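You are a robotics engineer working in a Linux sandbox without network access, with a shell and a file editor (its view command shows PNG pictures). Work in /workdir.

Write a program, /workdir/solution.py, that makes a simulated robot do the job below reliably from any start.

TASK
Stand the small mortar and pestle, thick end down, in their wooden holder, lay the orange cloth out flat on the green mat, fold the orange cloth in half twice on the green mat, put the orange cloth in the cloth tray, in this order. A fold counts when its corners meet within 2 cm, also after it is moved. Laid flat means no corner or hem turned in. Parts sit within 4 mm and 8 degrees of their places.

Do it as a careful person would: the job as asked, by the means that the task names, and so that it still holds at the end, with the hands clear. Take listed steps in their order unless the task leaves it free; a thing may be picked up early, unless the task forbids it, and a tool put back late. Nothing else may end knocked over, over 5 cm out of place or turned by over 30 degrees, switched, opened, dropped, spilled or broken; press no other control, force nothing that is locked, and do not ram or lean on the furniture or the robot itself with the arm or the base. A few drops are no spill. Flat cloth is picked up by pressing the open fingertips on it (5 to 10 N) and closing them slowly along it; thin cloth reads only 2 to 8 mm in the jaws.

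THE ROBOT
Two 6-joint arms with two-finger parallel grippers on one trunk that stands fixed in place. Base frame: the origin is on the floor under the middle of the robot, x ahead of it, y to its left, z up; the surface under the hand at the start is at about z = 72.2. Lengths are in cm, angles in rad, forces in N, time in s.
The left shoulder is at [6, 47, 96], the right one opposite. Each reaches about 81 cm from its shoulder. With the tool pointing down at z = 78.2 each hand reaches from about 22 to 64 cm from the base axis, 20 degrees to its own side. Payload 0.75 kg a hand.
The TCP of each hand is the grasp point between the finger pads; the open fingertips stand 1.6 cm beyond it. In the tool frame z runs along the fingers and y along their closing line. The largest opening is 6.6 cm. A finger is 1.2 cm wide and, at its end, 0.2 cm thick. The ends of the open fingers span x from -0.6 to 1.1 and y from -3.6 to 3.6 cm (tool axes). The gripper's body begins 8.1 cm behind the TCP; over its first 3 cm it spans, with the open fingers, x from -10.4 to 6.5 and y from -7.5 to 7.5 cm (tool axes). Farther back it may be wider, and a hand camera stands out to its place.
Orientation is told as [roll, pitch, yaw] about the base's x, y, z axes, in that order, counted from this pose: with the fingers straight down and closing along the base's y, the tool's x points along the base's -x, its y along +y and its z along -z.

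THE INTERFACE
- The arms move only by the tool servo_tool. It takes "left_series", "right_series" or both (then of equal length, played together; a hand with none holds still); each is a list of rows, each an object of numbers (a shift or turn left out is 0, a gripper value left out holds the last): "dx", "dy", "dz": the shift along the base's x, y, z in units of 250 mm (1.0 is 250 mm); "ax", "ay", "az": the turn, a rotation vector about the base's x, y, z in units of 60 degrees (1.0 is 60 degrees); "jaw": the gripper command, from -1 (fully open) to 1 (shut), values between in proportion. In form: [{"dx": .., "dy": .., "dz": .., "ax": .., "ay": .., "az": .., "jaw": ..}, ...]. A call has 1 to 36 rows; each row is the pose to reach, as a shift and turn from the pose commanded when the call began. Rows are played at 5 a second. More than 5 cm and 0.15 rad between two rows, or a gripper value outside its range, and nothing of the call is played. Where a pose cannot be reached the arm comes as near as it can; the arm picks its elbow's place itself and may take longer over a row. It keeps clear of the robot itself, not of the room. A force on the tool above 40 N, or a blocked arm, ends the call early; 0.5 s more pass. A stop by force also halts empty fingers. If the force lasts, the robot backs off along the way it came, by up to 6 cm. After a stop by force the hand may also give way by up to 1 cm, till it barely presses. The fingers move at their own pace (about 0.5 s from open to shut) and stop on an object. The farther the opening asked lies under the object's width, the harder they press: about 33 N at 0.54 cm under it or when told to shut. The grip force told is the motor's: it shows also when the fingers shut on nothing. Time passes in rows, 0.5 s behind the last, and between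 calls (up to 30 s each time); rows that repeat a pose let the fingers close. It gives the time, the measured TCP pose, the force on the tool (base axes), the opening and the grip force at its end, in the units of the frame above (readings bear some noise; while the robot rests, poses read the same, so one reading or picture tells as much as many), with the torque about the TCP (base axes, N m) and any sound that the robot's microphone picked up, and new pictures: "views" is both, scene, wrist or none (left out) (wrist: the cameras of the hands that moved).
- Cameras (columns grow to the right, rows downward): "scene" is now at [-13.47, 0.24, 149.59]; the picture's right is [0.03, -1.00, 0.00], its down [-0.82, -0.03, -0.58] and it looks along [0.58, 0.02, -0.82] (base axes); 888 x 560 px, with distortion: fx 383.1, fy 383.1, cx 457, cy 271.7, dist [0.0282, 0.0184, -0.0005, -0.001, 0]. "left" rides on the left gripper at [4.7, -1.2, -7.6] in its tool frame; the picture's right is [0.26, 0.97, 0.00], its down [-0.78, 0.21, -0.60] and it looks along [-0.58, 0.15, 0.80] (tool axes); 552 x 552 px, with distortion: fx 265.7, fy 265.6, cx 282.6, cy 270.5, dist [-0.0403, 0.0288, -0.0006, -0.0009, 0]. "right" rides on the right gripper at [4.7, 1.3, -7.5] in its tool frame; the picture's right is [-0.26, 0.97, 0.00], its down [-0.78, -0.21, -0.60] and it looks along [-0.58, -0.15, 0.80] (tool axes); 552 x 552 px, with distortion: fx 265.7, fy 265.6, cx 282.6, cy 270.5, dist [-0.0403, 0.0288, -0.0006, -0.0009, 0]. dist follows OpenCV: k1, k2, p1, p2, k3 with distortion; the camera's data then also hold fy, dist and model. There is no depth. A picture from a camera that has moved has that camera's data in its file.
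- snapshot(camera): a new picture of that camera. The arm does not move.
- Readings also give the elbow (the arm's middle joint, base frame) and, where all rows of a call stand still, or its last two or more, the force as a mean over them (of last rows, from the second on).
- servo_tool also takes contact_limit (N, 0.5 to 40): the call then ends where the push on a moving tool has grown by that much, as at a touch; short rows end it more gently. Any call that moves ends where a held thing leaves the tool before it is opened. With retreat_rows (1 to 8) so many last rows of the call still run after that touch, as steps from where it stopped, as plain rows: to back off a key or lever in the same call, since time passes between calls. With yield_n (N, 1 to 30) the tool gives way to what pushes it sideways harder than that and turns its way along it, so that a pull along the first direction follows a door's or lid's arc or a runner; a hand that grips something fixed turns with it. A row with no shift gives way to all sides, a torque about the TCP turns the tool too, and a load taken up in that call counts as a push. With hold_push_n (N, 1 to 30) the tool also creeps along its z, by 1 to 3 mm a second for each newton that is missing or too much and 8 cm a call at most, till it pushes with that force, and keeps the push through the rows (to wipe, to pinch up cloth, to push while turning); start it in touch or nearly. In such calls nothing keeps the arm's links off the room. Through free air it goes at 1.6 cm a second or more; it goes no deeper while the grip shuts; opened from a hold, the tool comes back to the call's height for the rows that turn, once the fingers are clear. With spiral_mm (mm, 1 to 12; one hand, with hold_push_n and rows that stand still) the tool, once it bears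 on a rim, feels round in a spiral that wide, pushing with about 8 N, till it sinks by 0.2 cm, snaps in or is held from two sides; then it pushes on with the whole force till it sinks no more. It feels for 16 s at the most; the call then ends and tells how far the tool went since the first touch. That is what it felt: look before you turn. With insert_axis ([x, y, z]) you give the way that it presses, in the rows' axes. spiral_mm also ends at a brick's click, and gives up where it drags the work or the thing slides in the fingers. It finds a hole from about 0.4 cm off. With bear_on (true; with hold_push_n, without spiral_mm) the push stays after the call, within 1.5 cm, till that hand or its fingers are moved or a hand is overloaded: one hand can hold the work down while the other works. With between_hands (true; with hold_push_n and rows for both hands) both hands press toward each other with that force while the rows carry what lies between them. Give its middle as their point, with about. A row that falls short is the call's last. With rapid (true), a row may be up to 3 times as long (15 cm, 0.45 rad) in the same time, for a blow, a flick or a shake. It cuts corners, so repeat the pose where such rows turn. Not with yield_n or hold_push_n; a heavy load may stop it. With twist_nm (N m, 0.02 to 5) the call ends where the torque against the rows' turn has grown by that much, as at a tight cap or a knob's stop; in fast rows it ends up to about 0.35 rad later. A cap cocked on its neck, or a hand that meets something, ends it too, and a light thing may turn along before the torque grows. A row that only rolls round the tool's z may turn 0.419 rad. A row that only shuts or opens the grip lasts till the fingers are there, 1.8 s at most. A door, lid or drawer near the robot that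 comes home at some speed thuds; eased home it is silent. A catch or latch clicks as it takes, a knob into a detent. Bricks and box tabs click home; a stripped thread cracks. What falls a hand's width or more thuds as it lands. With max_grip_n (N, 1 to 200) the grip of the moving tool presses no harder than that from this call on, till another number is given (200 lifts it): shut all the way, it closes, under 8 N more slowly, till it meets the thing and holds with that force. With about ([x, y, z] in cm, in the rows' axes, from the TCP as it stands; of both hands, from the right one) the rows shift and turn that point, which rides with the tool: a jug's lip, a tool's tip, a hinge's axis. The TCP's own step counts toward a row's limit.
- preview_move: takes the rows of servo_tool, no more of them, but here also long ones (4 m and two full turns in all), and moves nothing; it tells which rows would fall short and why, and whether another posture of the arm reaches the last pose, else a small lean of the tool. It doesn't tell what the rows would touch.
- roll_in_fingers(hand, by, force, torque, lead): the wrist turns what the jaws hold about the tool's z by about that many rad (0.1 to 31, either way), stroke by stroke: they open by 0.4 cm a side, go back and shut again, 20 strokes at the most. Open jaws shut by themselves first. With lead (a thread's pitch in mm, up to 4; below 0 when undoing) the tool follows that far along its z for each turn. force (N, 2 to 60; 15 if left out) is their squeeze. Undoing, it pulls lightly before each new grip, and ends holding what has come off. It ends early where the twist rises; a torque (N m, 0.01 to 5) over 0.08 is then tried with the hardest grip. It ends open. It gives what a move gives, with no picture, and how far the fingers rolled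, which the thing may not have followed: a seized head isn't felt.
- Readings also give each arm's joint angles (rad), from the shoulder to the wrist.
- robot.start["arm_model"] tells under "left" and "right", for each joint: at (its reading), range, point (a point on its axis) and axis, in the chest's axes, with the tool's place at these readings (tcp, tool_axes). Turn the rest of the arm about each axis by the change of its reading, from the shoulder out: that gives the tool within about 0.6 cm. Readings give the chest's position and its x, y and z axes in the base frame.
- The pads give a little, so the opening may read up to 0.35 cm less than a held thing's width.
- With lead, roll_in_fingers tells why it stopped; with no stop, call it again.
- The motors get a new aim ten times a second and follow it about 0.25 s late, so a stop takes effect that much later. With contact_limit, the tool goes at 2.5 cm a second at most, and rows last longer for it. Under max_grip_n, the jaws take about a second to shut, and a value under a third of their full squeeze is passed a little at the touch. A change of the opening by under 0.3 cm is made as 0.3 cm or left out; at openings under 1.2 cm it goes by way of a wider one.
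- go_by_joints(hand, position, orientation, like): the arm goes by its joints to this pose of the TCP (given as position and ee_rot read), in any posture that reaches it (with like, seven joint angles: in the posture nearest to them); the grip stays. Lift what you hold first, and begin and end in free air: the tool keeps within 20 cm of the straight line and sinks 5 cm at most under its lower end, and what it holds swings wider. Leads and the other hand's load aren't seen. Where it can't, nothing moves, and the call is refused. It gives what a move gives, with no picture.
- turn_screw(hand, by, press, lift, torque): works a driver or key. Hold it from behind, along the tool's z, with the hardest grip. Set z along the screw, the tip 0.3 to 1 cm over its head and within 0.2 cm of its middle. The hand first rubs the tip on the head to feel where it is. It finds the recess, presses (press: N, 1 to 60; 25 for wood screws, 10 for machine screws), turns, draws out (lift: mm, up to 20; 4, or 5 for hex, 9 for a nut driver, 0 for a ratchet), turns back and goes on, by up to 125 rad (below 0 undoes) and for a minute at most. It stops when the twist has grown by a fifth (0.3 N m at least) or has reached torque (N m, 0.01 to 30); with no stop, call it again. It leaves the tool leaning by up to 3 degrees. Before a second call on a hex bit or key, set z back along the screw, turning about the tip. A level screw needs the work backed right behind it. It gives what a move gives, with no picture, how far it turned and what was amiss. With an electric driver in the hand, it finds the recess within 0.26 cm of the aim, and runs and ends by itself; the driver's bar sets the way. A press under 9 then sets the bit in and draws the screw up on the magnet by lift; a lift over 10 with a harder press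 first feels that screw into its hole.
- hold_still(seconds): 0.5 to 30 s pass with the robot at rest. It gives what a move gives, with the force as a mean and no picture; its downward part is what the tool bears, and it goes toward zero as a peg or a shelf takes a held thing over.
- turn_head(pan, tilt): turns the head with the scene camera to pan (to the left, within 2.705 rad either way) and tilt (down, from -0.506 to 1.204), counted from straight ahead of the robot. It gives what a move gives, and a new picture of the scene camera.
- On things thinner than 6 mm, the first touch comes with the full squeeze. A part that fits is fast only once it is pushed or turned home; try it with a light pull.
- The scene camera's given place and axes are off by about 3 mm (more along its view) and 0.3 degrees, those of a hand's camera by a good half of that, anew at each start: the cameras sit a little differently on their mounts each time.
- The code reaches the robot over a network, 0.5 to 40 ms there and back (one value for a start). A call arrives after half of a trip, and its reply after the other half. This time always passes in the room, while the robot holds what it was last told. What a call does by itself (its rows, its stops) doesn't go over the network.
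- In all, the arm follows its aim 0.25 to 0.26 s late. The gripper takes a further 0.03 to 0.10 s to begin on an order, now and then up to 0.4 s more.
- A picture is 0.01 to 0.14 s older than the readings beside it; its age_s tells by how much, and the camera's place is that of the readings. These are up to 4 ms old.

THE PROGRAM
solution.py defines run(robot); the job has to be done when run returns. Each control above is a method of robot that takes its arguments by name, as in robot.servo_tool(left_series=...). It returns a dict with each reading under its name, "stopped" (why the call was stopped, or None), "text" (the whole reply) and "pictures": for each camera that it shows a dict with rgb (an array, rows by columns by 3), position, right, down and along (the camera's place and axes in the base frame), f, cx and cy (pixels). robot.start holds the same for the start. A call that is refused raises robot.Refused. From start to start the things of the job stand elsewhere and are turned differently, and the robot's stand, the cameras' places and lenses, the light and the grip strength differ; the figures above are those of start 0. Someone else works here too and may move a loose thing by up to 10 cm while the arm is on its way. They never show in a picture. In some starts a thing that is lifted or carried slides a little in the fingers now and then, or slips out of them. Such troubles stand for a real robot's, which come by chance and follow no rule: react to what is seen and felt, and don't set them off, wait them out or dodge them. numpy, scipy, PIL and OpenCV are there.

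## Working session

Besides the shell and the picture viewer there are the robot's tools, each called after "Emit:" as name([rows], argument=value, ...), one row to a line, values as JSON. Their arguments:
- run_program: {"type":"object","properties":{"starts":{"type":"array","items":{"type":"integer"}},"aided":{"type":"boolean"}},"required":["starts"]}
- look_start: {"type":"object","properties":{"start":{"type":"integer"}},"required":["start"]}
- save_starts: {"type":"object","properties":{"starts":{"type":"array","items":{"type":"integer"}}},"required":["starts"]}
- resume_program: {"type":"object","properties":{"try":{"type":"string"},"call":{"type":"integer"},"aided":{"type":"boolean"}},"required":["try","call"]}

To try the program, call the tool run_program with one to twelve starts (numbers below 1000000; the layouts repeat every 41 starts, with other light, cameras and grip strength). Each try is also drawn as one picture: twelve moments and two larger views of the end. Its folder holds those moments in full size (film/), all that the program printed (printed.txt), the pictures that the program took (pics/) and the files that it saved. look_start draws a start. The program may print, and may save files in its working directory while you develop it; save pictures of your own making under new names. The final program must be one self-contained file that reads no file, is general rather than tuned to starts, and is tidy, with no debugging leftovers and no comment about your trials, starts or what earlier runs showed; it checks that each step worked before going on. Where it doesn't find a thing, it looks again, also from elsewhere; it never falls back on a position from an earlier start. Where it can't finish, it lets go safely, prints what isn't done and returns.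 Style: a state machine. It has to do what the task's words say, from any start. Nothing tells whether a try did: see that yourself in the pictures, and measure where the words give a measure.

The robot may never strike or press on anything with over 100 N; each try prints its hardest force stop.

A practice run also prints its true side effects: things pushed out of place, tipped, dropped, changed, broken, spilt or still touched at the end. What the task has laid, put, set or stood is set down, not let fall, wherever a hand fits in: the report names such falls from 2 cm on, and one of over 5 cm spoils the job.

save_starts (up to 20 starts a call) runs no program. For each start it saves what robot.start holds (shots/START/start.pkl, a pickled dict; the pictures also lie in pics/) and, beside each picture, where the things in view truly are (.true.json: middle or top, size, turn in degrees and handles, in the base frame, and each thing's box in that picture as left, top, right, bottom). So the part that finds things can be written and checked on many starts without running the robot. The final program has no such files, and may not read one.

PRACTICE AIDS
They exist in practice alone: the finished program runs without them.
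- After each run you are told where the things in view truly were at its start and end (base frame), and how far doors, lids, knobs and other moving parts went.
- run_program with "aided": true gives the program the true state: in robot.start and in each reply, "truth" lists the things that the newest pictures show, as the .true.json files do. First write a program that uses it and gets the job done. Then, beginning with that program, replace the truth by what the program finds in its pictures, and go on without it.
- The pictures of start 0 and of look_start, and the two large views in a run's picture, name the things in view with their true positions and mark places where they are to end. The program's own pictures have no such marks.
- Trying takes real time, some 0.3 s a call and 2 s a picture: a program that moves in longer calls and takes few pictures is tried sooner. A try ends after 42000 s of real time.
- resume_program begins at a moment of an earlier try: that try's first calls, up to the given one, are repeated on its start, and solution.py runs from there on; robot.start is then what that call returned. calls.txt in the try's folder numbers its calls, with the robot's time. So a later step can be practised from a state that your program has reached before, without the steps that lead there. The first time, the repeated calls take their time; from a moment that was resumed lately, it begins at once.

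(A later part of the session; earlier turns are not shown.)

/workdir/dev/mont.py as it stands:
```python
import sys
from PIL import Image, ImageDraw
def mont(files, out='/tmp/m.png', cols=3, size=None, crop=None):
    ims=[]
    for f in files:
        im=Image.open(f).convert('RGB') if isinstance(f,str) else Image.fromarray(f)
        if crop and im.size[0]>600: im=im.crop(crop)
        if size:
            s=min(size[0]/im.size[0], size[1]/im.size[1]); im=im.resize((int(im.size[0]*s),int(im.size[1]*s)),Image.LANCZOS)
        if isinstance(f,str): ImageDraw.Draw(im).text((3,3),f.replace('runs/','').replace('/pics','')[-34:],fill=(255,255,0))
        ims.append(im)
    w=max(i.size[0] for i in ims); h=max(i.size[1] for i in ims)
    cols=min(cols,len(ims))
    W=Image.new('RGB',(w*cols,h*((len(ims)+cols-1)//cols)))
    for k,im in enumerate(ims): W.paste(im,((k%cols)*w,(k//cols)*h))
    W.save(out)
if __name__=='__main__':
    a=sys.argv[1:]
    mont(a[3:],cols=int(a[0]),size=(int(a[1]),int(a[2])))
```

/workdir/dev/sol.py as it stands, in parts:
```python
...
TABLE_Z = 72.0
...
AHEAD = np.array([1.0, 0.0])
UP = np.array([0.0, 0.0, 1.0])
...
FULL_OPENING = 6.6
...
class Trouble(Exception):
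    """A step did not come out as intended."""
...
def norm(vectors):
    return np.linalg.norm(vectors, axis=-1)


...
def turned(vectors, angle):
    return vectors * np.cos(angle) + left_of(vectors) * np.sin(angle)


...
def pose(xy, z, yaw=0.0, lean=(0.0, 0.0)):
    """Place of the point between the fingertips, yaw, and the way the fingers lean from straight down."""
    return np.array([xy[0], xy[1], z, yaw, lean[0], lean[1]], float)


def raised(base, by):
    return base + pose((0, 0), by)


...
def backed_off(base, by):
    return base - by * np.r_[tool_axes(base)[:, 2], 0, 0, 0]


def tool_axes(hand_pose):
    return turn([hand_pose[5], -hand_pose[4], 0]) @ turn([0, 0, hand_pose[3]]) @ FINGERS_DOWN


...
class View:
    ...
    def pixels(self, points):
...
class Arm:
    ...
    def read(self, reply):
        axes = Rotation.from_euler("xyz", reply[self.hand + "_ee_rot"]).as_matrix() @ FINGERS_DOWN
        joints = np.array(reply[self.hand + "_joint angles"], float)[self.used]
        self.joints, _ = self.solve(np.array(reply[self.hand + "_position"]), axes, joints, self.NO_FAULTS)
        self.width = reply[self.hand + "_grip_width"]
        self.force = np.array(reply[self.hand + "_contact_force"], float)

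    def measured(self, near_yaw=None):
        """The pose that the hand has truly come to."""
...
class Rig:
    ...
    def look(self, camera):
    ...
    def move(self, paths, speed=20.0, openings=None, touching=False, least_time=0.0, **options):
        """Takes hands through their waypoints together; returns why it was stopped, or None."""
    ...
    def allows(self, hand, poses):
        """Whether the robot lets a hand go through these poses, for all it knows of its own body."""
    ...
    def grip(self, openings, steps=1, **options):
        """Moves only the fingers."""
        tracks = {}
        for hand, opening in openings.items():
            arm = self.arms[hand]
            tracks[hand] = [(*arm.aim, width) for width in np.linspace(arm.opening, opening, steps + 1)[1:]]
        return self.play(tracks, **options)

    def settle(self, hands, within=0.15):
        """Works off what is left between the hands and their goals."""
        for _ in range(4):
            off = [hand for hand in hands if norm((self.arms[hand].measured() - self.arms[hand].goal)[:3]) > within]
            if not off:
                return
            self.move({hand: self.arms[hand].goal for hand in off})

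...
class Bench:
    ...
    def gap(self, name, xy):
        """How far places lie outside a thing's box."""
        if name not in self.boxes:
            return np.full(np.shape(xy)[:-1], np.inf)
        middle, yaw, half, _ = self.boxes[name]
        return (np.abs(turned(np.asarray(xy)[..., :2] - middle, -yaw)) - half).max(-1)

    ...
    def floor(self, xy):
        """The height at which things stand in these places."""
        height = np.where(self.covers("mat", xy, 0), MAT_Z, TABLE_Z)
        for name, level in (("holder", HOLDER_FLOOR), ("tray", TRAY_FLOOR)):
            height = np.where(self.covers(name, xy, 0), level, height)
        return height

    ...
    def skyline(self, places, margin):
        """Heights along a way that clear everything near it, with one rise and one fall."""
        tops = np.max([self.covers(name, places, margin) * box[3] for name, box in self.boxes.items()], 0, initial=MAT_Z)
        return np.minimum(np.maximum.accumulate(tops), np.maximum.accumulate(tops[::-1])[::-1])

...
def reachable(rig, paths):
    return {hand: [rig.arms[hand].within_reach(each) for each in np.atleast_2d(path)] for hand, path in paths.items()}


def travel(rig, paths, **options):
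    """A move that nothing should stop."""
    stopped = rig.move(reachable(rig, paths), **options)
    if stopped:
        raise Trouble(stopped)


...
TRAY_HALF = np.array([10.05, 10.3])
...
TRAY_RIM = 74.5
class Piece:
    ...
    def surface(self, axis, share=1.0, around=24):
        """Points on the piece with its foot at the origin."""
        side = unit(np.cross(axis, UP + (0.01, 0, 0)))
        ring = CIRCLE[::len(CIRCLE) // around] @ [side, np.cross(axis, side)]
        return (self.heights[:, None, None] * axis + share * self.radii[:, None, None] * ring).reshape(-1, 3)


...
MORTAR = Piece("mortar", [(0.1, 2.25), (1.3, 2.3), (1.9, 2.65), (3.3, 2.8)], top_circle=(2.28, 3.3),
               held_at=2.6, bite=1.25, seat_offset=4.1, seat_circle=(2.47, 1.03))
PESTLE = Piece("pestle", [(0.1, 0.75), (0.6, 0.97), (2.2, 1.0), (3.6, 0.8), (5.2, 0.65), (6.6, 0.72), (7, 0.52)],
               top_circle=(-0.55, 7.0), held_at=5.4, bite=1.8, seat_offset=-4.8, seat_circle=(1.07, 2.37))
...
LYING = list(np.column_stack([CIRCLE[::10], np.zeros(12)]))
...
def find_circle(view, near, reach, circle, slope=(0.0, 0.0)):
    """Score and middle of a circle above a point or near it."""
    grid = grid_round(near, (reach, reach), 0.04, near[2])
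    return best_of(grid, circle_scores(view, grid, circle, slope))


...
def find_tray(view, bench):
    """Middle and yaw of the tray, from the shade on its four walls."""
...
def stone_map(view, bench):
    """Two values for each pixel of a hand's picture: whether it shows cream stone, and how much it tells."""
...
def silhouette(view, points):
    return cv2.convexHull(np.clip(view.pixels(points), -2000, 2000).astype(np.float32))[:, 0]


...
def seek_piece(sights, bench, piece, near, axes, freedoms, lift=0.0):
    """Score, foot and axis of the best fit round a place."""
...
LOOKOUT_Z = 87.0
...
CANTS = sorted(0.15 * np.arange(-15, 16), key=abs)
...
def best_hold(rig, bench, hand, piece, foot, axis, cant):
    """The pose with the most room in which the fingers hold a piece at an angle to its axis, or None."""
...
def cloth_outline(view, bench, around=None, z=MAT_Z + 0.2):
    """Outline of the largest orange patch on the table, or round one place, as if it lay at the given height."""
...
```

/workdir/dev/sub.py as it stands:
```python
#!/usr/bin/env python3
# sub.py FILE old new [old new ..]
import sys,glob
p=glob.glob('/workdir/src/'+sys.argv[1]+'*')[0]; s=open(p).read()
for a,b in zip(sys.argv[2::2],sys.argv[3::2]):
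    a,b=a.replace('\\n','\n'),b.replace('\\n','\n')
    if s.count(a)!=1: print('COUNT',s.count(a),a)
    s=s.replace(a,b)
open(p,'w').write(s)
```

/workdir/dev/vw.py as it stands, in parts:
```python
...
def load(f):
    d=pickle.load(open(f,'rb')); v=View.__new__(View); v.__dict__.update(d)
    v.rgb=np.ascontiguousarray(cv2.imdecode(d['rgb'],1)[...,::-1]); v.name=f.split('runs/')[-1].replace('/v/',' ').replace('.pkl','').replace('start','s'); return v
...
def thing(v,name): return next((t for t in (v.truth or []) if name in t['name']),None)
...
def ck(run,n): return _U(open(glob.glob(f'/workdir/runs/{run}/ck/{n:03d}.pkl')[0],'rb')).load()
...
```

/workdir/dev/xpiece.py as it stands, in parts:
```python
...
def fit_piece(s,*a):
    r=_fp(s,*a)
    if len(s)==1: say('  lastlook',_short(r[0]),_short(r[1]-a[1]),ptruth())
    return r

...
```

```bash
cd /workdir; cat src/40_pieces.py src/45_stand.py
```

```text
# ---------------------------------------------------------------- seeing the holder, the tray and the stone pieces

CIRCLE = heading(np.linspace(0, 2 * np.pi, 120, endpoint=False))
TABLE_HALF = np.array([21.0, 52.0])
HOLDER_HALF = np.array([8.5, 4.0])
HOLDER_FLOOR = 72.8
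HOLDER_TOP = 75.4
TRAY_HALF = np.array([10.05, 10.3])
TRAY_FLOOR = 72.4
TRAY_RIM = 74.5


class Piece:
    """A turned stone piece: its radii by height, the circle on its top, where it is held, and its seat in the holder."""

    def __init__(self, name, profile, top_circle, held_at, bite, seat_offset, seat_circle):
        self.name, self.top_circle, self.held_at, self.bite = name, top_circle, held_at, bite
        self.seat_offset, self.seat_circle = seat_offset, seat_circle
        self.heights, self.radii = np.array(profile).T
        self.height, self.radius = self.heights.max(), self.radii.max()
        self.width = 2 * np.interp(held_at, self.heights, self.radii)
        self.opening = min(self.width + 2.6, FULL_OPENING)

    def box(self, foot, axis):
        reach = axis[:2] * self.height / 2
        return foot[:2] + reach, bearing(axis), (norm(reach) + self.radius, self.radius), (foot + self.surface(axis))[:, 2].max()

    def surface(self, axis, share=1.0, around=24):
        """Points on the piece with its foot at the origin."""
        side = unit(np.cross(axis, UP + (0.01, 0, 0)))
        ring = CIRCLE[::len(CIRCLE) // around] @ [side, np.cross(axis, side)]
        return (self.heights[:, None, None] * axis + share * self.radii[:, None, None] * ring).reshape(-1, 3)


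# A circle is a radius and a height; it is darker inside than outside, or brighter if the radius is below zero.
MORTAR = Piece("mortar", [(0.1, 2.25), (1.3, 2.3), (1.9, 2.65), (3.3, 2.8)], top_circle=(2.28, 3.3),
               held_at=2.6, bite=1.25, seat_offset=4.1, seat_circle=(2.47, 1.03))
PESTLE = Piece("pestle", [(0.1, 0.75), (0.6, 0.97), (2.2, 1.0), (3.6, 0.8), (5.2, 0.65), (6.6, 0.72), (7, 0.52)],
               top_circle=(-0.55, 7.0), held_at=5.4, bite=1.8, seat_offset=-4.8, seat_circle=(1.07, 2.37))
PIECES = (MORTAR, PESTLE)
LYING = list(np.column_stack([CIRCLE[::10], np.zeros(12)]))


def outline_scores(view, grid, outline, feature, weights):
    """How well an outline fits a feature of the picture's brightness, with its middle at each point of a level grid."""
    step = grid[0, 1, 0] - grid[0, 0, 0]
    margin = int(np.abs(outline).max() / step) + 2
    wider = np.pad(grid, ((margin, margin), (margin, margin), (0, 0)), "reflect", reflect_type="odd")
    plan = feature(cv2.GaussianBlur(sample(np.log(sum(channels(view, 0.6))), view.pixels(wider)), (0, 0), 0.8))
    kernel = np.zeros((2 * margin + 1,) * 2 + plan.shape[2:], np.float32)
    columns, rows = np.round(outline / step).astype(int).T + margin
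    np.add.at(kernel, (rows, columns), weights / len(outline))
    return cv2.matchTemplate(plan, kernel, cv2.TM_CCORR)


def slopes(level):
    slope = np.stack(np.gradient(level)[::-1], -1)
    return slope / np.hypot(norm(slope), 0.025)[..., None]


def dark_bands(level):
    return np.tanh(cv2.morphologyEx(level, cv2.MORPH_BLACKHAT, disk(6)) / 0.15)


def circle_scores(view, grid, circle, slope=(0.0, 0.0)):
    radius, height = circle
    sight = grid.mean((0, 1)) + height * UP - view.place
    outline = CIRCLE - np.outer(CIRCLE @ slope, sight[:2] / sight[2] + np.divide(slope, 2))
    return outline_scores(view, grid + height * UP, radius * outline, slopes, CIRCLE)


def best_of(grid, scores):
    best = np.unravel_index(scores.argmax(), scores.shape)
    return scores[best], grid[best][:2]


def find_circle(view, near, reach, circle, slope=(0.0, 0.0)):
    """Score and middle of a circle above a point or near it."""
    grid = grid_round(near, (reach, reach), 0.04, near[2])
    return best_of(grid, circle_scores(view, grid, circle, slope))


def find_holder(view, bench):
    """Middle and yaw of the holder, from its empty socket and from its ring or the mortar in it."""
    grid = grid_round(bench.mat[:2] - (0, 28), (22, 26), 0.125, HOLDER_FLOOR)
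    red, green, _ = channels(view, 2.0)
    sockets, rings = (circle_scores(view, grid, circle) * (sample(red / green, view.pixels(grid + circle[1] * UP)) > 1.12)
                      for circle in (PESTLE.seat_circle, MORTAR.seat_circle))
    rings = np.maximum(rings, circle_scores(view, grid, MORTAR.top_circle) * (MORTAR in bench.seated))
    socket_score, socket = best_of(grid, sockets)
    spaced = np.abs(norm(grid[..., :2] - socket) - MORTAR.seat_offset + PESTLE.seat_offset) < 0.4
    ring_score, ring = best_of(grid, rings * spaced)
    if min(socket_score, ring_score) < 0.35:
        return None
    return socket - PESTLE.seat_offset * unit(ring - socket), bearing(ring - socket)


def find_tray(view, bench):
    """Middle and yaw of the tray, from the shade on its four walls."""
    grid = grid_round(bench.mat[:2] - (0, 30), (15, 15), 0.25, (TRAY_RIM + TRAY_FLOOR) / 2)
    walls = (MAT_NORMALS[:, None] + np.linspace(-0.9, 0.9, 30)[:, None] * left_of(MAT_NORMALS)[:, None]) * TRAY_HALF
    fits = []
    for yaw in np.linspace(-0.56, 0.56, 29):
        sides = [outline_scores(view, grid, turned(0.97 * wall, yaw), dark_bands, 1.0) for wall in walls]
        fits.append((*best_of(grid, np.abs(np.prod(sides, 0)) ** 0.25), yaw))
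    score, middle, yaw = max(fits, key=lambda fit: fit[0])
    return (middle, yaw) if score > 0.3 else None


def clear_of_fingers(view):
    """The part of a hand's picture that its open fingers leave free."""
    free = np.ones(view.rgb.shape[:2], np.uint8)
    place, axes = view.tool
    for side in (1, -1):
        outline = view.pixels(place + FINGER_OUTLINE * (1, side, 1) @ axes.T)
        outline[[0, 3]] += 2000 * unit(outline[[0, 3]] - outline[[1, 2]])
        outline[[0, 3]] += 0.2 * (outline[[0, 3]] - outline[[3, 0]])
        cv2.fillConvexPoly(free, outline.astype(np.int32), 0)
    return cv2.erode(free, disk(8))


def stone_map(view, bench):
    """Two values for each pixel of a hand's picture: whether it shows cream stone, and how much it tells."""
    red, green, _ = channels(view, 1.0)
    tint = np.log(red / green)
    table = grid_round(bench.mat, TABLE_HALF, 1.0, TABLE_Z)
    bare = view.pixels(table[~bench.covers("mat", table, 1)])
    bare = bare[(np.abs(sample(green, bare) - 175) < 70) & (np.abs(sample(tint, bare)) < 0.15)]
    if len(bare) > 30:
        tint -= np.median(sample(tint, bare))
    rows, columns = np.mgrid[2:len(red):4, 2:red.shape[1]:4]
    on_mat = bench.covers("mat", view.on_plane(np.stack([columns, rows], -1), MAT_Z), -1.2).reshape(rows.shape)
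    on_mat = cv2.resize(on_mat.astype(np.uint8), red.shape[::-1]) > 0
    cream = tint / np.interp(green, (100, 160, 250), (0.1, 0.07, 0.025))
    stone = np.where(on_mat, np.interp(tint, (-0.22, -0.05), (0, 1)), np.interp(cream, (0.3, 0.7), (0, 1)))
    stone *= np.interp(tint, (0.15, 0.21), (1, 0))
    telling = np.interp(np.maximum(red, green), (40, 60), (0, 1)) * clear_of_fingers(view)
    stone = cv2.morphologyEx((stone * telling).astype(np.float32), cv2.MORPH_OPEN, disk(2))
    return np.dstack([stone, telling]).astype(np.float32)


def silhouette(view, points):
    return cv2.convexHull(np.clip(view.pixels(points), -2000, 2000).astype(np.float32))[:, 0]


def stone_score(sights, piece, foot, axis):
    """How much more stone the pictures show just inside a piece's outline than just outside it."""
    points, sums = foot + piece.surface(axis), 0
    for view, stone in sights:
        outline = resampled(silhouette(view, points), count=48)
        out = left_of(unit(np.roll(outline, 1, 0) - np.roll(outline, -1, 0))) * view.focal[0] / norm(foot - view.place)
        offsets = np.array([-0.6, -0.35, -0.15, 0.15, 0.35, 0.6])
        sums = sums + sample(stone, outline + offsets[:, None, None] * out).reshape(2, -1, 2).mean(1)
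    inside, outside = sums[:, 0] / np.maximum(sums[:, 1], 0.5 + 0.2 * len(sights))
    return inside - outside


def fit_piece(sights, piece, foot, axis, freedoms):
    """Score, foot and axis of the piece, moved till it fits the pictures best.

    The freedoms count off: shifts along x and y, a turn on the level, a shift in height, and a tilt.
    """
    def placed(values):
        x, y, swing, z, tilt = np.pad(values, (0, 5 - len(values)))
        across = np.r_[left_of(heading(bearing(axis))), 0]
        new_axis = unit(axis + (swing * across + tilt * np.cross(across, axis)) / 3)
        return foot + (x, y, z) + (axis - new_axis) * piece.height / 2, new_axis

    simplex = np.vstack([np.zeros(freedoms), 0.2 * freedoms * np.eye(freedoms)])
    fit = minimize(lambda values: -stone_score(sights, piece, *placed(values)), simplex[0], method="Nelder-Mead",
                   options={"initial_simplex": simplex, "xatol": 0.02, "fatol": 0.002, "maxfev": 45 * freedoms})
    return -fit.fun, *placed(fit.x)


def seek_piece(sights, bench, piece, near, axes, freedoms, lift=0.0):
    """Score, foot and axis of the best fit round a place."""
    grid, guesses = grid_round(near, (13, 18), 0.5, 0.0), []
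    grid[..., 2] = bench.floor(grid) + lift
    for axis in axes:
        feet = grid + (1 - abs(axis[2])) * piece.radius * UP
        points = feet[:, :, None] + piece.surface(axis, 0.7, 4)
        sums = sum(sample(stone, view.pixels(points)).mean(2) for view, stone in sights)
        scores = cv2.GaussianBlur(sums[..., 0] / (sums[..., 1] + 0.2 * len(sights)), (0, 0), 0.6)
        peaks = (scores >= cv2.dilate(scores, disk(3))) & (scores > 0.25) & (grid[..., 0] > DECK_X)
        guesses += [(score, foot, axis) for score, foot in zip(scores[peaks], feet[peaks])]
    guesses.sort(key=lambda guess: -guess[0])
    fits = [fit_piece(sights, piece, foot, axis, freedoms) for _, foot, axis in guesses[:4 + len(axes) // 2]]
    return max(fits, key=lambda fit: fit[0], default=(0.0, None, None))


def spot_pieces(views, bench, near):
    """Foot and axis of each piece that hand pictures show round a place: standing, lying, or leaning on something."""
    sights, found = [(view, stone_map(view, bench)) for view in views], {}
    for piece, fallen in ((MORTAR, [UP]), (PESTLE, LYING)):
        best = seek_piece(sights, bench, piece, near, [UP], 2)
        for freedoms, lift in ((3, 0.0), (5, 1.0)):
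            if best[0] < 0.7:
                other = seek_piece(sights, bench, piece, near, fallen, freedoms, lift)
                best = other if other[0] > max(best[0] + 0.15, 0.5) and other[1][2] > TABLE_Z else best
        score, foot, axis = best
        if score > 0.42:
            found[piece] = foot, axis
            for view, stone in sights:
                cv2.fillConvexPoly(stone, silhouette(view, foot + piece.surface(axis, 1.1)).astype(np.int32), 0)
    return found


def seated_at(views, bench, piece):
    """Where pictures from two sides show the piece level and as deep as its seat lets it go; None if they don't."""
    def fits(slope):
        return zip(*(find_circle(view, bench.seat(piece), 1.4, piece.top_circle, slope) for view in views))

    scores, middles = fits((0.0, 0.0))
    tilted = piece is MORTAR and any(sum(next(fits(0.25 * way))) > sum(scores) for way in CIRCLE[::15])
    if tilted or min(scores) < 0.65 or norm(middles[0] - middles[1]) > 0.3:
        return None
    return np.mean(middles, 0)


# ---------------------------------------------------------------- handling the stone pieces

LOOKOUT_Z = 87.0
RELAY = np.array([28.0, 0.0, MAT_Z])
CANTS = sorted(0.15 * np.arange(-15, 16), key=abs)


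def lookout(hand, place, aside=0.0):
    return pose(place[:2] + (1.5, aside), LOOKOUT_Z, -0.26 * SIDE[hand])


def views_round(rig, place):
    """Pictures of a place from either side of it."""
    hand = "left" if place[1] > 4 else "right"
    withdraw(rig, [OTHER[hand]])
    views = []
    for aside in np.copysign(6, rig.arms[hand].goal[1] - place[1]) * np.array([1, -1]):
        now = rig.arms[hand].goal
        travel(rig, {hand: [raised(now, max(0, LOOKOUT_Z - 3 - now[2])), lookout(hand, place, aside)]},
               openings={hand: FULL_OPENING})
        views.append(rig.look(hand))
    return views


def best_hold(rig, bench, hand, piece, foot, axis, cant):
    """The pose with the most room in which the fingers hold a piece at an angle to its axis, or None."""
    usual = -0.26 * SIDE[hand]
    tilt = np.arccos(axis[2])
    if tilt < 0.15:
        ways = [(usual + turn_by, cant) for turn_by in np.linspace(-1.8, 1.8, 19)]
    else:
        ways = [(usual + wrap(bearing(-way * axis) - usual), cant + way * tilt) for way in (1, -1)]
    middle = foot + piece.held_at * axis

    def crowding(way):
        fingers = middle[:2] + np.outer((1, -1), left_of(heading(way[0]))) * piece.opening / 2
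        gap = min(bench.gap(name, fingers).min() for name in ("cloth", "mortar", "pestle") if name != piece.name)
        return abs(way[0] - usual) - min(gap, 3.0)

    for yaw, pitch in sorted(ways, key=crowding):
        hold = backed_off(pose(middle, middle[2], yaw, pitch * heading(yaw)), -np.interp(abs(cant), (0, 0.7), (piece.bite, 0.5)))
        if (abs(pitch) < 1.2 and bench.has_room(hold, piece.opening, ("cloth", "holder", "tray", piece.name))
                and all(rig.arms[hand].can_take(raised(hold, by)) for by in (0, 6))):
            return hold
    return None


def plan_transfer(rig, bench, hand, piece, source, target):
    """The hand's poses for picking a piece up and for putting it down, or None."""
    for cant in CANTS:
        ends = [best_hold(rig, bench, hand, piece, *place, cant) for place in (source, target)]
        if all(end is not None for end in ends) \
                and rig.allows(hand, [end + pose(-0.5 * AHEAD, by) for end in ends for by in (6, -0.8, 6)]):
            return ends
    return None


def pick_up(rig, bench, hand, piece, place, hold):
    """Grips a piece; returns how far the hand is off its planned hold, in the tool's axes."""
    arm = rig.arms[hand]
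    over = backed_off(hold, 4.5)
    travel(rig, {hand: [raised(over, max(0, LOOKOUT_Z - 3 - over[2])), over]}, openings={hand: FULL_OPENING})
    rig.settle([hand])
    view = rig.look(hand)
    score, foot, _ = fit_piece([(view, stone_map(view, bench))], piece, *place, 2)
    if score < 0.3 or norm(foot - place[0]) > 0.6:
        raise Trouble(f"the {piece.name} is not where it was")
    rig.grip({hand: piece.opening})
    if rig.move({hand: hold}, speed=5):
        raise Trouble(f"the fingers did not get round the {piece.name}")
    rig.settle([hand])
    off = (arm.measured() - hold)[:3] @ tool_axes(hold) * (1, 0, 1)
    rig.grip({hand: piece.width - 1.0}, steps=6)
    rig.grip({hand: 0.0})
    if abs(arm.width - piece.width) > 0.8:
        raise Trouble(f"the {piece.name} is not in the fingers")
    return off


def convey(rig, bench, hand, piece, end, hanging):
    """Carries a piece that hangs so far under the fingertips to above a pose, as low as things allow."""
    arm = rig.arms[hand]
    for _ in range(3):
        path = np.linspace(arm.goal, end, int(norm((end - arm.goal)[:2]) / 2.5) + 2)
        path[:, 2] = bench.skyline(path, 6.5) + hanging + 2.2
        stopped = rig.move(reachable(rig, {hand: path}), speed=14)
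        if arm.width < piece.width - 0.9:
            raise Trouble(f"the {piece.name} slipped out of the fingers")
        if not stopped:
            return
    raise Trouble(stopped)


def set_down(rig, hand, hold, rim):
    """Lowers a held piece past a rim of that height till it stands; returns how far the hand stayed above the pose."""
    arm = rig.arms[hand]
    rig.move({hand: raised(hold, rim + 2.1)}, speed=6)
    rig.settle([hand], 0.2 if rim else 0.6)
    rig.move({hand: raised(hold, rim + 1.5)}, touching=True)
    unloaded = max(arm.force[2], 0.0)
    for height in np.arange(rim + 1.15, -0.8, -0.35):
        if rig.move({hand: raised(hold, height)}, touching=True) or arm.force[2] > unloaded + (9 if rim else 4):
            break
    return arm.measured()[2] - hold[2]


def let_go(rig, hand, opening):
    rig.grip({hand: min(rig.arms[hand].width + 0.4, opening)})
    rig.grip({hand: opening}, steps=3)
    travel(rig, {hand: backed_off(rig.arms[hand].goal, 4.5)}, speed=6)
```

```bash
cd /workdir; cat dev/build.sh dev/harness.py dev/xjob.py dev/e22.py dev/xcloth.py; cat dev/t7.py
```

```text
#!/bin/bash
# build.sh [experiment files...]: development solution.py
cd /workdir; cat src/*.py dev/harness.py "$@" > solution.py; cat src/*.py > dev/sol.py; python3 -m py_compile solution.py; date

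# ---- development harness
import pickle as _pk, time as _tm, os as _os, glob as _gl, builtins as _bi, traceback as _tb
np.set_printoptions(precision=2, suppress=True, linewidth=200)
class Spy:
    def __init__(s, robot):
        s._r=robot; s.start=robot.start; s.Refused=robot.Refused; s.n=0; s.last=robot.start; s.truth=robot.start.get('truth')
        s.f=open('log.txt','w'); s.t0=_tm.time(); _os.makedirs('v',exist_ok=True); s.rig=None
    def say(s,*a):
        _bi.print(f"[{s.n} t={s.last.get('time_s',0):.0f} r={_tm.time()-s.t0:.0f}]",*a,file=s.f,flush=True)
    def __getattr__(s,name):
        def call(**kw):
            s.n+=1
            rep=getattr(s._r,name)(**kw); s.last={**s.last,'truth':None,**rep}
            if rep.get('truth'): s.truth=rep['truth']
            if rep.get('stopped'): s.say('STOPPED',rep['stopped'])
            for l in rep['text'].split('\n'):
                if not l.startswith(('taken','stopped in','stops so','time_s','left_','right_','chest','head','left joints','right joints')) and l.strip(): s.say('TEXT',l[:200])
            with open('trace.txt','a') as f:
                _bi.print(s.n,name,rep.get('time_s'),*[f"| {h[0]} {rep.get(h+'_position')} F{rep.get(h+'_contact_force')} w{rep.get(h+'_grip_width')}" for h in HANDS if h+'_series' in kw],kw.get('camera',''),file=f)
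            return rep
        return call
    def thing(s,name):
        return next((t for t in (s.truth or []) if name in t['name']),None)
SPY=None
NOTHING=None
def say(*a):
    if SPY: SPY.say(*a)
_look=Rig.look
def _spy_look(self,camera):
    v=_look(self,camera)
    d=dict(v.__dict__); d['rgb']=cv2.imencode('.png',v.rgb[...,::-1],[cv2.IMWRITE_PNG_COMPRESSION,1])[1]
    d['truth']=SPY.last.get('truth'); d['hands']={h:(a.measured(),a.width) for h,a in self.arms.items()}
    _pk.dump(d,open(f'v/{SPY.n:03d}_{camera}.pkl','wb'))
    return v
Rig.look=_spy_look
class _P(_pk.Pickler):
    def persistent_id(s,o):
        if isinstance(o,Spy): return 'SPY'
        if '<locals>' in getattr(o,'__qualname__',''): return 'NOTHING'
        if isinstance(o,Piece): return o.name.upper()
        if isinstance(o,type) and globals().get(o.__name__) is o and o.__module__==Rig.__module__: return o.__name__
class _U(_pk.Unpickler):
    def persistent_load(s,k): return globals()[k]
def _key(rep): return '%s_%s_%s'%(*[ '%.0f'%sum(x*w for x,w in zip(rep[h+'_position'],(1,1,1))) for h in HANDS], '%.3f'%rep['head pan, tilt'][0])
def checkpoint(obj,tag):
    _os.makedirs('ck',exist_ok=True)
    _P(open(f'ck/{SPY.n:03d}.pkl','wb')).dump(obj); say('checkpoint',tag)
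def restore(path):
    return _U(open(path,'rb')).load()
def run(robot):
    global SPY
    SPY=Spy(robot)
    try: main(SPY)
    except Exception:
        say(_tb.format_exc()[-900:]); _bi.print(_tb.format_exc()[-90:])
    say('end')
import functools as _ft
def _short(x):
    if isinstance(x,np.ndarray): return x.round(2).ravel().tolist() if x.size<13 else f'<{len(x)}>'
    if isinstance(x,(list,tuple)): return [_short(y) for y in x] if len(x)<9 else '..'
    if isinstance(x,Piece): return x.name
    if isinstance(x,dict): return {_short(k):_short(y) for k,y in x.items()}
    if isinstance(x,(float,np.floating)): return round(float(x),2)
    if isinstance(x,Pinch): return ('P',x.hand[0],_short(x.spot),_short(x.out),_short(x.lean),x.facing)
    if isinstance(x,(Rig,Bench,View,Job)): return ''
    return getattr(x,'__name__',x)
def _watch(name,after=None):
    f=globals()[name]
    def g(*a,**k):
        r=f(*a,**k); say(' ',name,*[_short(x) for x in a if not isinstance(x,dict)],'->',_short(r),after(a) if after else ''); return r
    globals()[name]=g
_ws=lambda a:[x.width for x in a[0].arms.values()]
def _rel(rig,hand):
    t=ctruth(SPY)
    if not t: return None
    m=rig.arms[hand].measured(); d=np.array(t[0])-m[:3]; i=np.argmin(norm(d))
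    return (int(i),(d[i]@tool_axes(m)).round(1).tolist()) if norm(d[i])<8 else None
_rels=lambda a:[(h[0],a[0].arms[h].width,_rel(a[0],h)) for h in a[1]]
_watch('tip_near'); _watch('slip_out',lambda a:ctruth(SPY)); _watch('left_behind'); _watch('twirl'); _watch('iron'); _watch('slide'); _watch('take_hems'); _watch('carry',_rels)
_watch('work_fingers',lambda a:(_rels(a),[round(p.__self__.bite,2) for p in a[1].values() if hasattr(p,'__self__')]))
_see=Job.see_cloth
def _see2(self,*a,**k):
    o=_see(self,*a,**k); m=''
    try: c=rectangle_of(o); m=_short([side_lengths(c),depth_inside(o,c)])
    except Exception: pass
    say('LOOK',round(area_of(o)),m,ctruth(SPY)); return o
Job.see_cloth=_see2
_watch('tucks_of')
def probe(rig):
    for n in (8,3,200):
        rig.grip(dict.fromkeys(HANDS,0.0),steps=4,max_grip_n=n); say('probe',n,_ws([rig]))
def pairs(c):
    c=np.array(c); o=np.argsort(c[:,2],kind='stable'); out=[]
    for i in o:
        j=next(j for j in o if norm(c[i]-c[j])<9)
        if j!=i: out.append((int(i),int(j),*(c[i]-c[j]).round(1).tolist()))
    return out,round(float(max(norm(a-b) for a in c for b in c if norm(a-b)<9)),1)
def _see3(self):
    o=_see2(self); t=ctruth(SPY)
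    if t and t[1]<0.6: say('PAIRS',*pairs(t[0]))
    return o
Job.see_cloth=_see3
def _ic(self,which,layers,f=Job.iron_corners):
    f(self,which,layers); c=rectangle_of(self.outline)
    ps={('left' if i==2 else 'right'):pose(c[i]+(-1.5,-1.5 if i==2 else 1.5),MAT_Z+7,(-2.2 if i==2 else 2.2)) for i in which}
    travel(self.rig,ps)
    for h in ps: self.rig.look(h)
    say('corner pictures'); withdraw(self.rig)
Job.iron_corners=_ic
def drive(robot,job,state,rounds=9,until=()):
    n=0; nc=0
    for k in range(80):
        if state is None: break
        name=state.__name__
        checkpoint((job,name),name)
        nc+=name in('draw_out','spread')
        if nc>rounds or name in until: break
        try: state=state()
        except (Trouble,robot.Refused) as e:
            say('TROUBLE',e); n+=1; job.rig.look('scene')
            if n>5 or name in('fold_again','put_in_tray'): break
            held=[h for h in HANDS if holds_cloth(job.rig,h)][:1]*(not job.unseated and name not in('lay_from_tip',))
            free=[h for h in HANDS if h not in held]
            job.rig.grip(dict.fromkeys(free,FULL_OPENING),steps=3)
            if held: withdraw(job.rig,free)
            state=job.survey if job.unseated else job.lay_from_tip if held else job.judge_cloth
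def main(robot):
    job=Job(robot); drive(robot,job,job.set_up)
def ctruth(robot):
    t=robot.thing('orange cloth'); return (t['own_corners'],t.get('lies_open'),t.get('top_z')) if t else None
def make_bench(mat):
    b=Bench(mat)
    b.boxes['tray']=(mat[:2]+(3.5,-32.5),0,(10.3,10.5),74.5)
    b.boxes['holder']=(mat[:2]+(-13.5,-31.5),0,(4,8.5),80)
    return b
START=int(_os.getcwd().split('start')[-1].split('_')[0])
RUN=int(_os.path.basename(_os.getcwd())[:3])
from t6 import *
import time
for v,b,c,i in cases(sys.argv[1]):
    t=np.array(thing(v,'orange cloth')['own_corners']); t=t[norm(t[:,:2]-c[i])<7]
    t0=time.time(); e=layer_ends(v,b,c,i)
    print(v.name[:14],len(t),'true %.1f (flat %.1f) seen %.1f'%(scatter(t),scatter(t[:,:2]),scatter(e)),(e-e.max(0)).round(1).ravel(),'%.2fs'%(time.time()-t0))
```

```bash
cd /workdir; cp -r src dev/src_v083
python3 dev/sub.py 60 'pinch.hem = pinch.hem + PRESS_DRIFT * pinch.along' 'pinch.hem = pinch.hem - HEM_SLACK * pinch.along' \
 'PRESS_DRIFT = 0.3\n' 'PRESS_DRIFT = 0.3\nHEM_SLACK = 0.4\n' \
 'NEAR_END_X = 29.6' 'NEAR_END_X = 30.0' \
 'if (tip - opened.tip) @ opened.along > 1.3:' 'if (tip - (opened.tip + corners[3]) / 2) @ opened.along > 1.4:' \
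 '    rig.grip({"left": 0.0}, steps=2)\n' '    rig.grip({"left": 0.0}, steps=2)\n    opened.hem = opened.hem - 0.7 * opened.along\n'
python3 dev/put.py 40 'def spot_pieces' 'def seated_at' <<'E'
def bowl_near(views, foot):
    """Where the mortar stands if the pictures agree on the rim of its bowl near a place, or None."""
    scores, middles = zip(*(find_circle(view, foot, 1.0, MORTAR.top_circle) for view in views))
    if min(scores) < 0.8 or norm(middles[0] - middles[-1]) > 0.4:
        return None
    return np.r_[np.mean(middles, 0), foot[2]]


def spot_pieces(views, bench, near, least_score):
    """Foot and axis of each piece that hand pictures show round a place: standing, lying, or leaning on something."""
    sights, found = [(view, stone_map(view, bench)) for view in views], {}
    for piece, fallen in ((MORTAR, [UP]), (PESTLE, LYING)):
        best = seek_piece(sights, bench, piece, near, [UP], 2)
        if piece is MORTAR and 0.15 < best[0] < 0.7:
            foot = bowl_near(views, best[1])
            best = best if foot is None else (0.8, foot, UP)
        for freedoms, lift in ((3, 0.0), (5, 1.0)):
            if best[0] < 0.7:
                other = seek_piece(sights, bench, piece, near, fallen, freedoms, lift)
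                best = other if other[0] > max(best[0] + 0.15, least_score + 0.08) and other[1][2] > TABLE_Z else best
        score, foot, axis = best
        if score > least_score:
            found[piece] = foot, axis
            for view, stone in sights:
                cv2.fillConvexPoly(stone, silhouette(view, foot + piece.surface(axis, 1.1)).astype(np.int32), 0)
    return found


def still_there(view, bench, piece, foot, axis):
    """Whether a last picture from close by shows a piece in its place."""
    score, seen, _ = fit_piece([(view, stone_map(view, bench))], piece, foot, axis, 2)
    bowl = bowl_near([view], foot) if piece is MORTAR else None
    if bowl is not None:
        score, seen = 1.0, bowl
    return score > 0.25 and norm(seen - foot) < 1.4 - 0.8 * axis[2]


E
python3 dev/put.py 45 'def plan_transfer' 'def set_down' <<'E'
def way_over(bench, start, end, hanging):
    """Poses from above one pose to above another for a load that hangs so far, as low as things allow."""
    path = np.linspace(start, end, int(norm((end - start)[:2]) / 2.5) + 2)
    path[:, 2] = bench.skyline(path, 6.5) + hanging + 2.2
    return path


def plan_transfer(rig, bench, hand, piece, source, target):
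    """The hand's poses for picking a piece up and for putting it down, or None."""
    for cant in CANTS:
        ends = [best_hold(rig, bench, hand, piece, *place, cant) for place in (source, target)]
        if all(end is not None for end in ends) \
                and all(map(rig.arms[hand].can_take, way_over(bench, *ends, ends[1][2] - bench.floor(target[0])))) \
                and rig.allows(hand, [end + pose(-0.5 * AHEAD, by) for end in ends for by in (6, -0.8, 6)]):
            return ends
    return None


def pick_up(rig, bench, hand, piece, place, hold):
    """Grips a piece; returns how far the hand is off its planned hold, in the tool's axes."""
    arm = rig.arms[hand]
    over = backed_off(hold, 4.5)
    travel(rig, {hand: [raised(over, max(0, LOOKOUT_Z - 3 - over[2])), over]}, openings={hand: FULL_OPENING})
    rig.settle([hand])
    if not still_there(rig.look(hand), bench, piece, *place):
        raise Trouble(f"the {piece.name} is not where it was")
    rig.grip({hand: piece.opening})
    if rig.move({hand: hold}, speed=5):
        raise Trouble(f"the fingers did not get round the {piece.name}")
    rig.settle([hand])
    off = (arm.measured() - hold)[:3] @ tool_axes(hold) * (1, 0, 1)
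    rig.grip({hand: piece.width - 1.0}, steps=6)
    rig.grip({hand: 0.0})
    if abs(arm.width - piece.width) > 0.8:
        raise Trouble(f"the {piece.name} is not in the fingers")
    return off


def holds_piece(rig, hand, piece):
    return rig.arms[hand].opening == 0 and rig.arms[hand].width > piece.width - 0.9


def convey(rig, bench, hand, piece, end, hanging):
    """Carries a piece that hangs so far under the fingertips to above a pose."""
    for _ in range(3):
        stopped = rig.move(reachable(rig, {hand: way_over(bench, rig.arms[hand].goal, end, hanging)}), speed=14)
        if not holds_piece(rig, hand, piece):
            raise Trouble(f"the {piece.name} slipped out of the fingers")
        if not stopped:
            return
    raise Trouble(stopped)


E
cat dev/put.py dev/xpiece.py dev/t6.py; grep -n "def \|^class " src/20_mat.py; sed -n '/^class Calibration/,/def add/p' src/20_mat.py; grep -n scene_shift src/20_mat.py
```

```text
#!/usr/bin/env python3
# put.py FILE FROM UNTIL < text : replaces from the start of FROM up to the start of UNTIL ('' = end of file)
import sys,glob
p=glob.glob('/workdir/src/'+sys.argv[1]+'*')[0]; s=open(p).read(); new=sys.stdin.read(); open('/tmp/last_put.txt','w').write(new)
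a=s.index(sys.argv[2]); b=s.index(sys.argv[3],a) if sys.argv[3] else len(s)
open(p,'w').write(s[:a]+new+s[b:])
def ptruth(a=None):
    out=[]
    for n in ('cream mortar','cream pestle','wooden mortar'):
        t=SPY.thing(n); out.append(t and (t['centre'],t['tilt']))
    return out
_st=lambda a:(_short([(x.measured()-x.goal)[:3] for x in a[0].arms.values()]),_ws(a))
_watch('spot_pieces',ptruth); _watch('seek_piece'); _watch('plan_transfer'); _watch('pick_up',_ws); _watch('convey',_st); _watch('set_down',lambda a:_short(a[0].arms[a[1]].measured()-a[2])); _watch('find_circle',ptruth); _watch('seated_at'); _watch('find_holder',ptruth); _watch('find_tray')

_fp=fit_piece
def fit_piece(s,*a):
    r=_fp(s,*a)
    if len(s)==1: say('  lastlook',_short(r[0]),_short(r[1]-a[1]),ptruth())
    return r

_an=Arm.anchor
def _an2(self,wanted):
    if SPY:
        with open('anchor.txt','a') as f: _bi.print(SPY.n,int(self.hand=='right'),*self.drift.round(3),*(wanted-self.joints).round(5),*self.lag(self.joints)[0].round(5),*self.joints.round(5),file=f)
    _an(self,wanted)
Arm.anchor=_an2
from vw import *
import re
def cases(pat):
    for d in sorted(glob.glob('/workdir/runs/'+pat)):
        r=d.split('/')[-1]; log=open(d+'/log.txt').read()
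        cks=sorted(glob.glob(d+'/ck/*.pkl'))
        ns=[int(m) for m in re.findall(r'\[(\d+) t=[^\]]*\] corner pictures',log)]
        if not ns: continue
        job,_=ck(r,int(cks[-1][-7:-4])); b=job.bench
        for n in ns:
            sc=load([f for f in sorted(glob.glob(d+'/v/*_scene.pkl')) if int(f.split('/')[-1][:3])<n][-1])
            c=rectangle_of(cloth_outline(sc,b))
            for v in views(r,f'{n-1:03d}_right')+views(r,f'{n:03d}_left'):
                yield v,b,c,(2 if 'left' in v.name else 1)
def profile(view,corner,out,along):
    depths=np.arange(-1,4.5,0.05); runs=np.arange(2.2,4.8,0.1); slopes=np.linspace(-0.3,0.3,13)
    places=corner+runs[:,None]*along-(depths[:,None,None]+slopes[:,None]*(runs-runs[0]))[...,None]*out
    level=sample(np.log(channels(view,0.5)[0]),view.pixels(np.insert(places,2,MAT_Z+0.3,axis=-1))).mean(-1)
    step=gaussian_filter1d(level,1.2,axis=0,order=1)-gaussian_filter1d(level,5,axis=0,order=1)
    return depths,step.max(1)/0.05
if __name__=='__main__':
  for v,b,c,i in cases('08[34]*'):
    t=np.array(thing(v,'orange cloth')['own_corners']); t=t[norm(t[:,:2]-c[i])<6]
    ahead=forward_of(c); N=np.array([ahead,left_of(ahead)*(1 if i==2 else -1)])
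    o=cloth_outline(v,b,c[i]); near=o[norm(o-c[i])<3.5]; corner=(near@N.T).max(0)@N
    tt=t[np.argsort(t[:,2])][:,:2]@N.T; tt=tt.max(0)-tt
    s=''
    for k in (0,1):
        d,p=profile(v,corner,N[k],-N[1-k]); pk=[j for j in range(1,len(p)-1) if p[j]>=p[max(0,j-5):j+6].max() and p[j]>0.06 and d[j]>0.25]
        s+=f' | true {tt[:,k].round(1)} '+' '.join(f'{d[j]:.1f}:{p[j]:.2f}' for j in pk)
    print(v.name[:14],'blunt %.1f'%-depth_inside(o,[corner])[0],s)
6:def disk(radius):
10:def sample(image, pixels, method=cv2.INTER_LINEAR):
18:def grid_round(middle, half, step, z):
24:def channels(view, blur=0.8):
28:def outlines(mask, least_area):
35:def resampled(points, count=None):
45:def fit_line(points):
51:def crossing(first, second):
61:def green_mask(view):
67:def find_mat(view):
79:def mat_corners(mat, inset):
84:def line_peak(offsets, profile, scale):
100:def mat_lines(view, mat):
131:def fingertip_corners(brightness, outline):
148:class Calibration:
151:    def __init__(self, rig, mat):
157:    def add(self, hand, view):
171:    def unpack(self, values):
175:    def misses(self, values):
192:    def fit(self):
194:        def residuals(values):
class Calibration:
    """Fits both arms' faults and the mat's pose to the mat's lines and the fingertips in hand pictures."""

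    def __init__(self, rig, mat):
        self.rig = rig
        self.mat = self.first_mat = mat
        self.sightings = []
        self.fingertips = {hand: [] for hand in HANDS}

    def add(self, hand, view):
204:        self.rig.scene_shift = np.r_[self.mat[:2] - self.first_mat[:2], 0]
```

```bash
cd /workdir; sed -n '/    def add/,$p' src/20_mat.py; cat dev/vw.py
```

```text
    def add(self, hand, view):
        """Notes what a picture just taken shows; returns the number of lines in it."""
        arm = self.rig.arms[hand]
        lines = mat_lines(view, self.mat)
        if lines:
            self.sightings.append((hand, arm.joints, lines))
        if arm.width > FULL_OPENING - 0.05:
            place, axes = view.tool
            brightness = np.max(channels(view), 0)
            corners = [fingertip_corners(brightness, view.pixels(place + FINGER_OUTLINE * (1, side, 1) @ axes.T))
                       for side in (1, -1)]
            self.fingertips[hand].append(view.rays(np.vstack(corners)) * view.focal[0])
        return len(lines)

    def unpack(self, values):
        faults = dict(zip(HANDS, values[3:].reshape(2, -1) * Arm.FAULT_SPREAD))
        return self.first_mat + values[:3] * (0.8, 0.8, 0.01), faults

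    def misses(self, values):
        """Pixels between what the pictures show and what these values predict."""
        mat, faults = self.unpack(values)
        corners = np.column_stack([mat_corners(mat, MAT_LINE_INSET), [MAT_Z] * 4])
        misses = []
        for hand, joints, lines in self.sightings:
            place, axes = self.rig.arms[hand].camera(joints, faults[hand])
            planes = np.cross(corners - place, np.roll(corners, -1, 0) - place) @ axes
            misses += [rays @ planes[side] / norm(planes[side, :2]) for side, rays in lines]
        tips = np.vstack([FINGER_OUTLINE[1:3], FINGER_OUTLINE[1:3] * (1, -1, 1)])
        for hand, seen in self.fingertips.items():
            if seen:
                mount, rays = self.rig.arms[hand].mount, np.median(seen, 0)
                local = (tips - mount[0] - faults[hand][13:16]) @ turn(faults[hand][16:19]) @ mount[1]
                misses.append((local[:, :2] / local[:, 2:] * rays[:, 2:] - rays[:, :2]).ravel() / 2)
        return np.concatenate(misses)

    def fit(self):
        """Updates the arms and the mat; returns the typical miss in pixels."""
        def residuals(values):
            misses = self.misses(values) / 0.5
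            return np.r_[misses / (1 + (misses / 2) ** 2) ** 0.25, values]

        start = np.r_[(self.mat - self.first_mat) / (0.8, 0.8, 0.01),
                      np.ravel([self.rig.arms[hand].faults / Arm.FAULT_SPREAD for hand in HANDS])]
        values = least_squares(residuals, start, max_nfev=20, ftol=1e-3).x
        self.mat, faults = self.unpack(values)
        for hand in HANDS:
            self.rig.arms[hand].faults = faults[hand]
        self.rig.scene_shift = np.r_[self.mat[:2] - self.first_mat[:2], 0]
        return np.percentile(np.abs(self.misses(values)), 80)


import sys,pickle,glob,os
sys.path.insert(0,'/workdir/dev')
from sol import *
import sol
from mont import mont
np.set_printoptions(precision=2, suppress=True, linewidth=200)
def load(f):
    d=pickle.load(open(f,'rb')); v=View.__new__(View); v.__dict__.update(d)
    v.rgb=np.ascontiguousarray(cv2.imdecode(d['rgb'],1)[...,::-1]); v.name=f.split('runs/')[-1].replace('/v/',' ').replace('.pkl','').replace('start','s'); return v
def views(run,pat='*'): return [load(f) for f in sorted(glob.glob(f'/workdir/runs/{run}/v/{pat}.pkl'))]
def thing(v,name): return next((t for t in (v.truth or []) if name in t['name']),None)
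def pt(u): return tuple(int(round(float(a))) for a in np.clip(u,-5000,5000))
def shown(v,im=None,mark=True):
    im=v.rgb.copy() if im is None else im
    t=thing(v,'orange cloth')
    if t and mark:
        for i,u in enumerate(v.pixels(t['own_corners'])): cv2.circle(im,pt(u),2 if v.tool is None else 4,[(255,0,0),(0,0,255),(255,255,255),(255,0,255)][i],1)
    if v.tool is None:
        c=v.pixels([40,0,84]); r=v.focal[0]*0.42
        im=cv2.getRectSubPix(im,(int(2*r),int(2*r)),tuple(map(float,c))); im=cv2.resize(im,(552,552),interpolation=cv2.INTER_CUBIC)
    cv2.putText(im,v.name,(4,540),0,0.7,(255,255,0),2); return im
class _U(pickle.Unpickler):
    def persistent_load(s,k): return None if k in('SPY','NOTHING') else getattr(sol,k)
def ck(run,n): return _U(open(glob.glob(f'/workdir/runs/{run}/ck/{n:03d}.pkl')[0],'rb')).load()
if __name__=='__main__':
    cols,size=int(sys.argv[1]),int(sys.argv[2])
    vs=[v for a in sys.argv[3:] for v in views(*a.split(':'))]
    mont([shown(v) for v in vs],cols=cols,size=(size,size))
```

```bash
cd /workdir; python3 dev/sub.py 30 'def skyline(self, places, margin):' 'def skyline(self, places, margin, ignoring):' \
 '        tops = np.max([self.covers(name, places, margin) * box[3] for name, box in self.boxes.items()], 0, initial=MAT_Z)' '        tops = np.max([self.covers(name, places, margin) * box[3] for name, box in self.boxes.items() if name != ignoring],\n                      0, initial=MAT_Z)'
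python3 dev/sub.py 45 'def way_over(bench, start, end, hanging):' 'def way_over(bench, piece, start, end, hanging):' 'for a load that hangs' 'for a piece that hangs' 'bench.skyline(path, 6.5)' 'bench.skyline(path, 6.5, piece.name)' 'way_over(bench, *ends' 'way_over(bench, piece, *ends' \
 '        stopped = rig.move(reachable(rig, {hand: way_over(bench, rig.arms[hand].goal, end, hanging)}), speed=14)' '        path = way_over(bench, piece, rig.arms[hand].goal, end, hanging)\n        stopped = rig.move(reachable(rig, {hand: path}), speed=14)' \
 '    if abs(arm.width - piece.width) > 0.8:\n' '    if abs(arm.width - piece.width) > 0.8:\n        let_go(rig, hand, piece.opening)\n' \
 'def let_go(rig, hand, opening):\n' 'def let_go(rig, hand, opening):\n    """Takes the push off what has been set down, opens the fingers and draws them off."""\n    rig.move({hand: rig.arms[hand].measured()}, touching=True)\n'
cat src/*.py > dev/sol.py; cd dev; cat > t8.py <<'E'
from vw import *
for d in sorted(glob.glob('/workdir/runs/'+sys.argv[1])):
    r=d.split('/')[-1]
    if 'put_in_tray' not in open(d+'/log.txt').read(): continue
    job,_=ck(r,int(sorted(glob.glob(d+'/ck/*.pkl'))[-1][-7:-4])); b=job.bench
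    v=load(sorted(glob.glob(d+'/v/*_scene.pkl'))[-1])
    f=find_tray(v,b); t=thing(v,'tray'); print(r,f,t['centre'],t.get('turn'),b.boxes['tray'][:2])
    if f: b.boxes['tray']=(*f,TRAY_HALF,TRAY_RIM)
    o=cloth_outline(v,b,z=TRAY_RIM); m,y=b.boxes['tray'][:2]; l=turned(o-m,-y); print('   gap',b.gap('tray',o).max().round(2),l.min(0),l.max(0), thing(v,'orange cloth').get('top_z'))
E
python3 t8.py '083*'
```

```text
Traceback (most recent call last):
  File "/workdir/dev/t8.py", line 7, in <module>
    f=find_tray(v,b); t=thing(v,'tray'); print(r,f,t['centre'],t.get('turn'),b.boxes['tray'][:2])
                                                   ~^^^^^^^^^^
KeyError: 'centre'
```

```bash
cd /workdir/dev; sed -i "s/t=thing(v,'tray'); print(r,f,t\['centre'\],t.get('turn'),b.boxes\['tray'\]\[:2\])/t=thing(v,'tray'); print(r,f,{k:x for k,x in t.items() if k not in('name','box','size')},b.boxes['tray'][0])/" t8.py; python3 t8.py '083*'
```

```text
083_start87 (array([ 40.21, -38.33]), np.float64(0.039999999999999925)) {'top': [40.0, -39.5, 72.4], 'yaw': -90.0} [ 40.21 -38.58]
   gap -0.42 [-9.63 -9.85] [7.14 8.63] 74.7
083_start89 (array([ 44.59, -22.24]), np.float64(0.0)) {'top': [45.0, -24.5, 72.4], 'yaw': -90.0} [ 44.84 -24.49]
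   gap 0.0 [ -9.29 -10.3 ] [7.9 5.9] 74.8
083_start90 (array([ 44.35, -22.6 ]), np.float64(0.0)) {'top': [45.0, -24.5, 72.4], 'yaw': -90.0} [ 44.35 -24.35]
   gap 1.6 [ -9.8 -11.9] [8.6 5.3] 74.2
083_start91 (array([ 45.45, -22.63]), np.float64(0.0)) {'top': [45.0, -24.5, 72.4], 'yaw': -90.0} [ 45.45 -25.13]
   gap 0.4 [ -8.85 -10.7 ] [8.15 6.7 ] 74.4
083_start92 (array([ 45.34, -22.32]), np.float64(0.0)) {'top': [45.0, -24.5, 72.4], 'yaw': -90.0} [ 44.84 -24.57]
   gap 1.65 [ -9.9  -11.95] [7.69 5.25] 74.4
083_start93 (array([ 44.68, -22.14]), np.float64(0.0)) {'top': [45.0, -24.5, 72.4], 'yaw': -90.0} [ 44.93 -24.39]
   gap 0.2 [ -9.25 -10.5 ] [7.42 5.9 ] 74.5
```

```bash
cd /workdir/dev; cat > t8.py <<'E'
from vw import *
ims=[]
for d in sorted(glob.glob('/workdir/runs/'+sys.argv[1])):
    r=d.split('/')[-1]
    if '_tray' not in open(d+'/log.txt').read().replace('find_tray',''): continue
    job,_=ck(r,int(sorted(glob.glob(d+'/ck/*.pkl'))[-1][-7:-4])); b=job.bench
    v=load(sorted(glob.glob(d+'/v/*_scene.pkl'))[-1])
    o=cloth_outline(v,b,z=TRAY_RIM); m,y=b.boxes['tray'][:2]; l=turned(o-m,-y); print(r,'gap',b.gap('tray',o).max().round(2),l.min(0),l.max(0))
    c=v.pixels(np.r_[m,73]); im=cv2.resize(cv2.getRectSubPix(v.rgb,(130,100),tuple(map(float,c))),(390,300),interpolation=cv2.INTER_CUBIC)
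    cv2.putText(im,r,(4,20),0,0.6,(0,0,255),2); ims.append(im)
mont(ims,cols=3,size=(390,300))
E
python3 t8.py '083*'
```

```text
083_start87 gap -0.37 [-9.68 -9.24] [6.76 8.33]
083_start89 gap -0.51 [-9.54 -8.05] [7.65 8.15]
083_start90 gap -0.38 [-9.67 -9.91] [8.3  6.98]
083_start91 gap -1.1 [-8.85 -8.2 ] [8.15 9.2 ]
083_start92 gap -0.73 [-9.32 -9.39] [7.61 7.2 ]
083_start93 gap -0.55 [-9.5  -8.25] [7.17 8.15]
```

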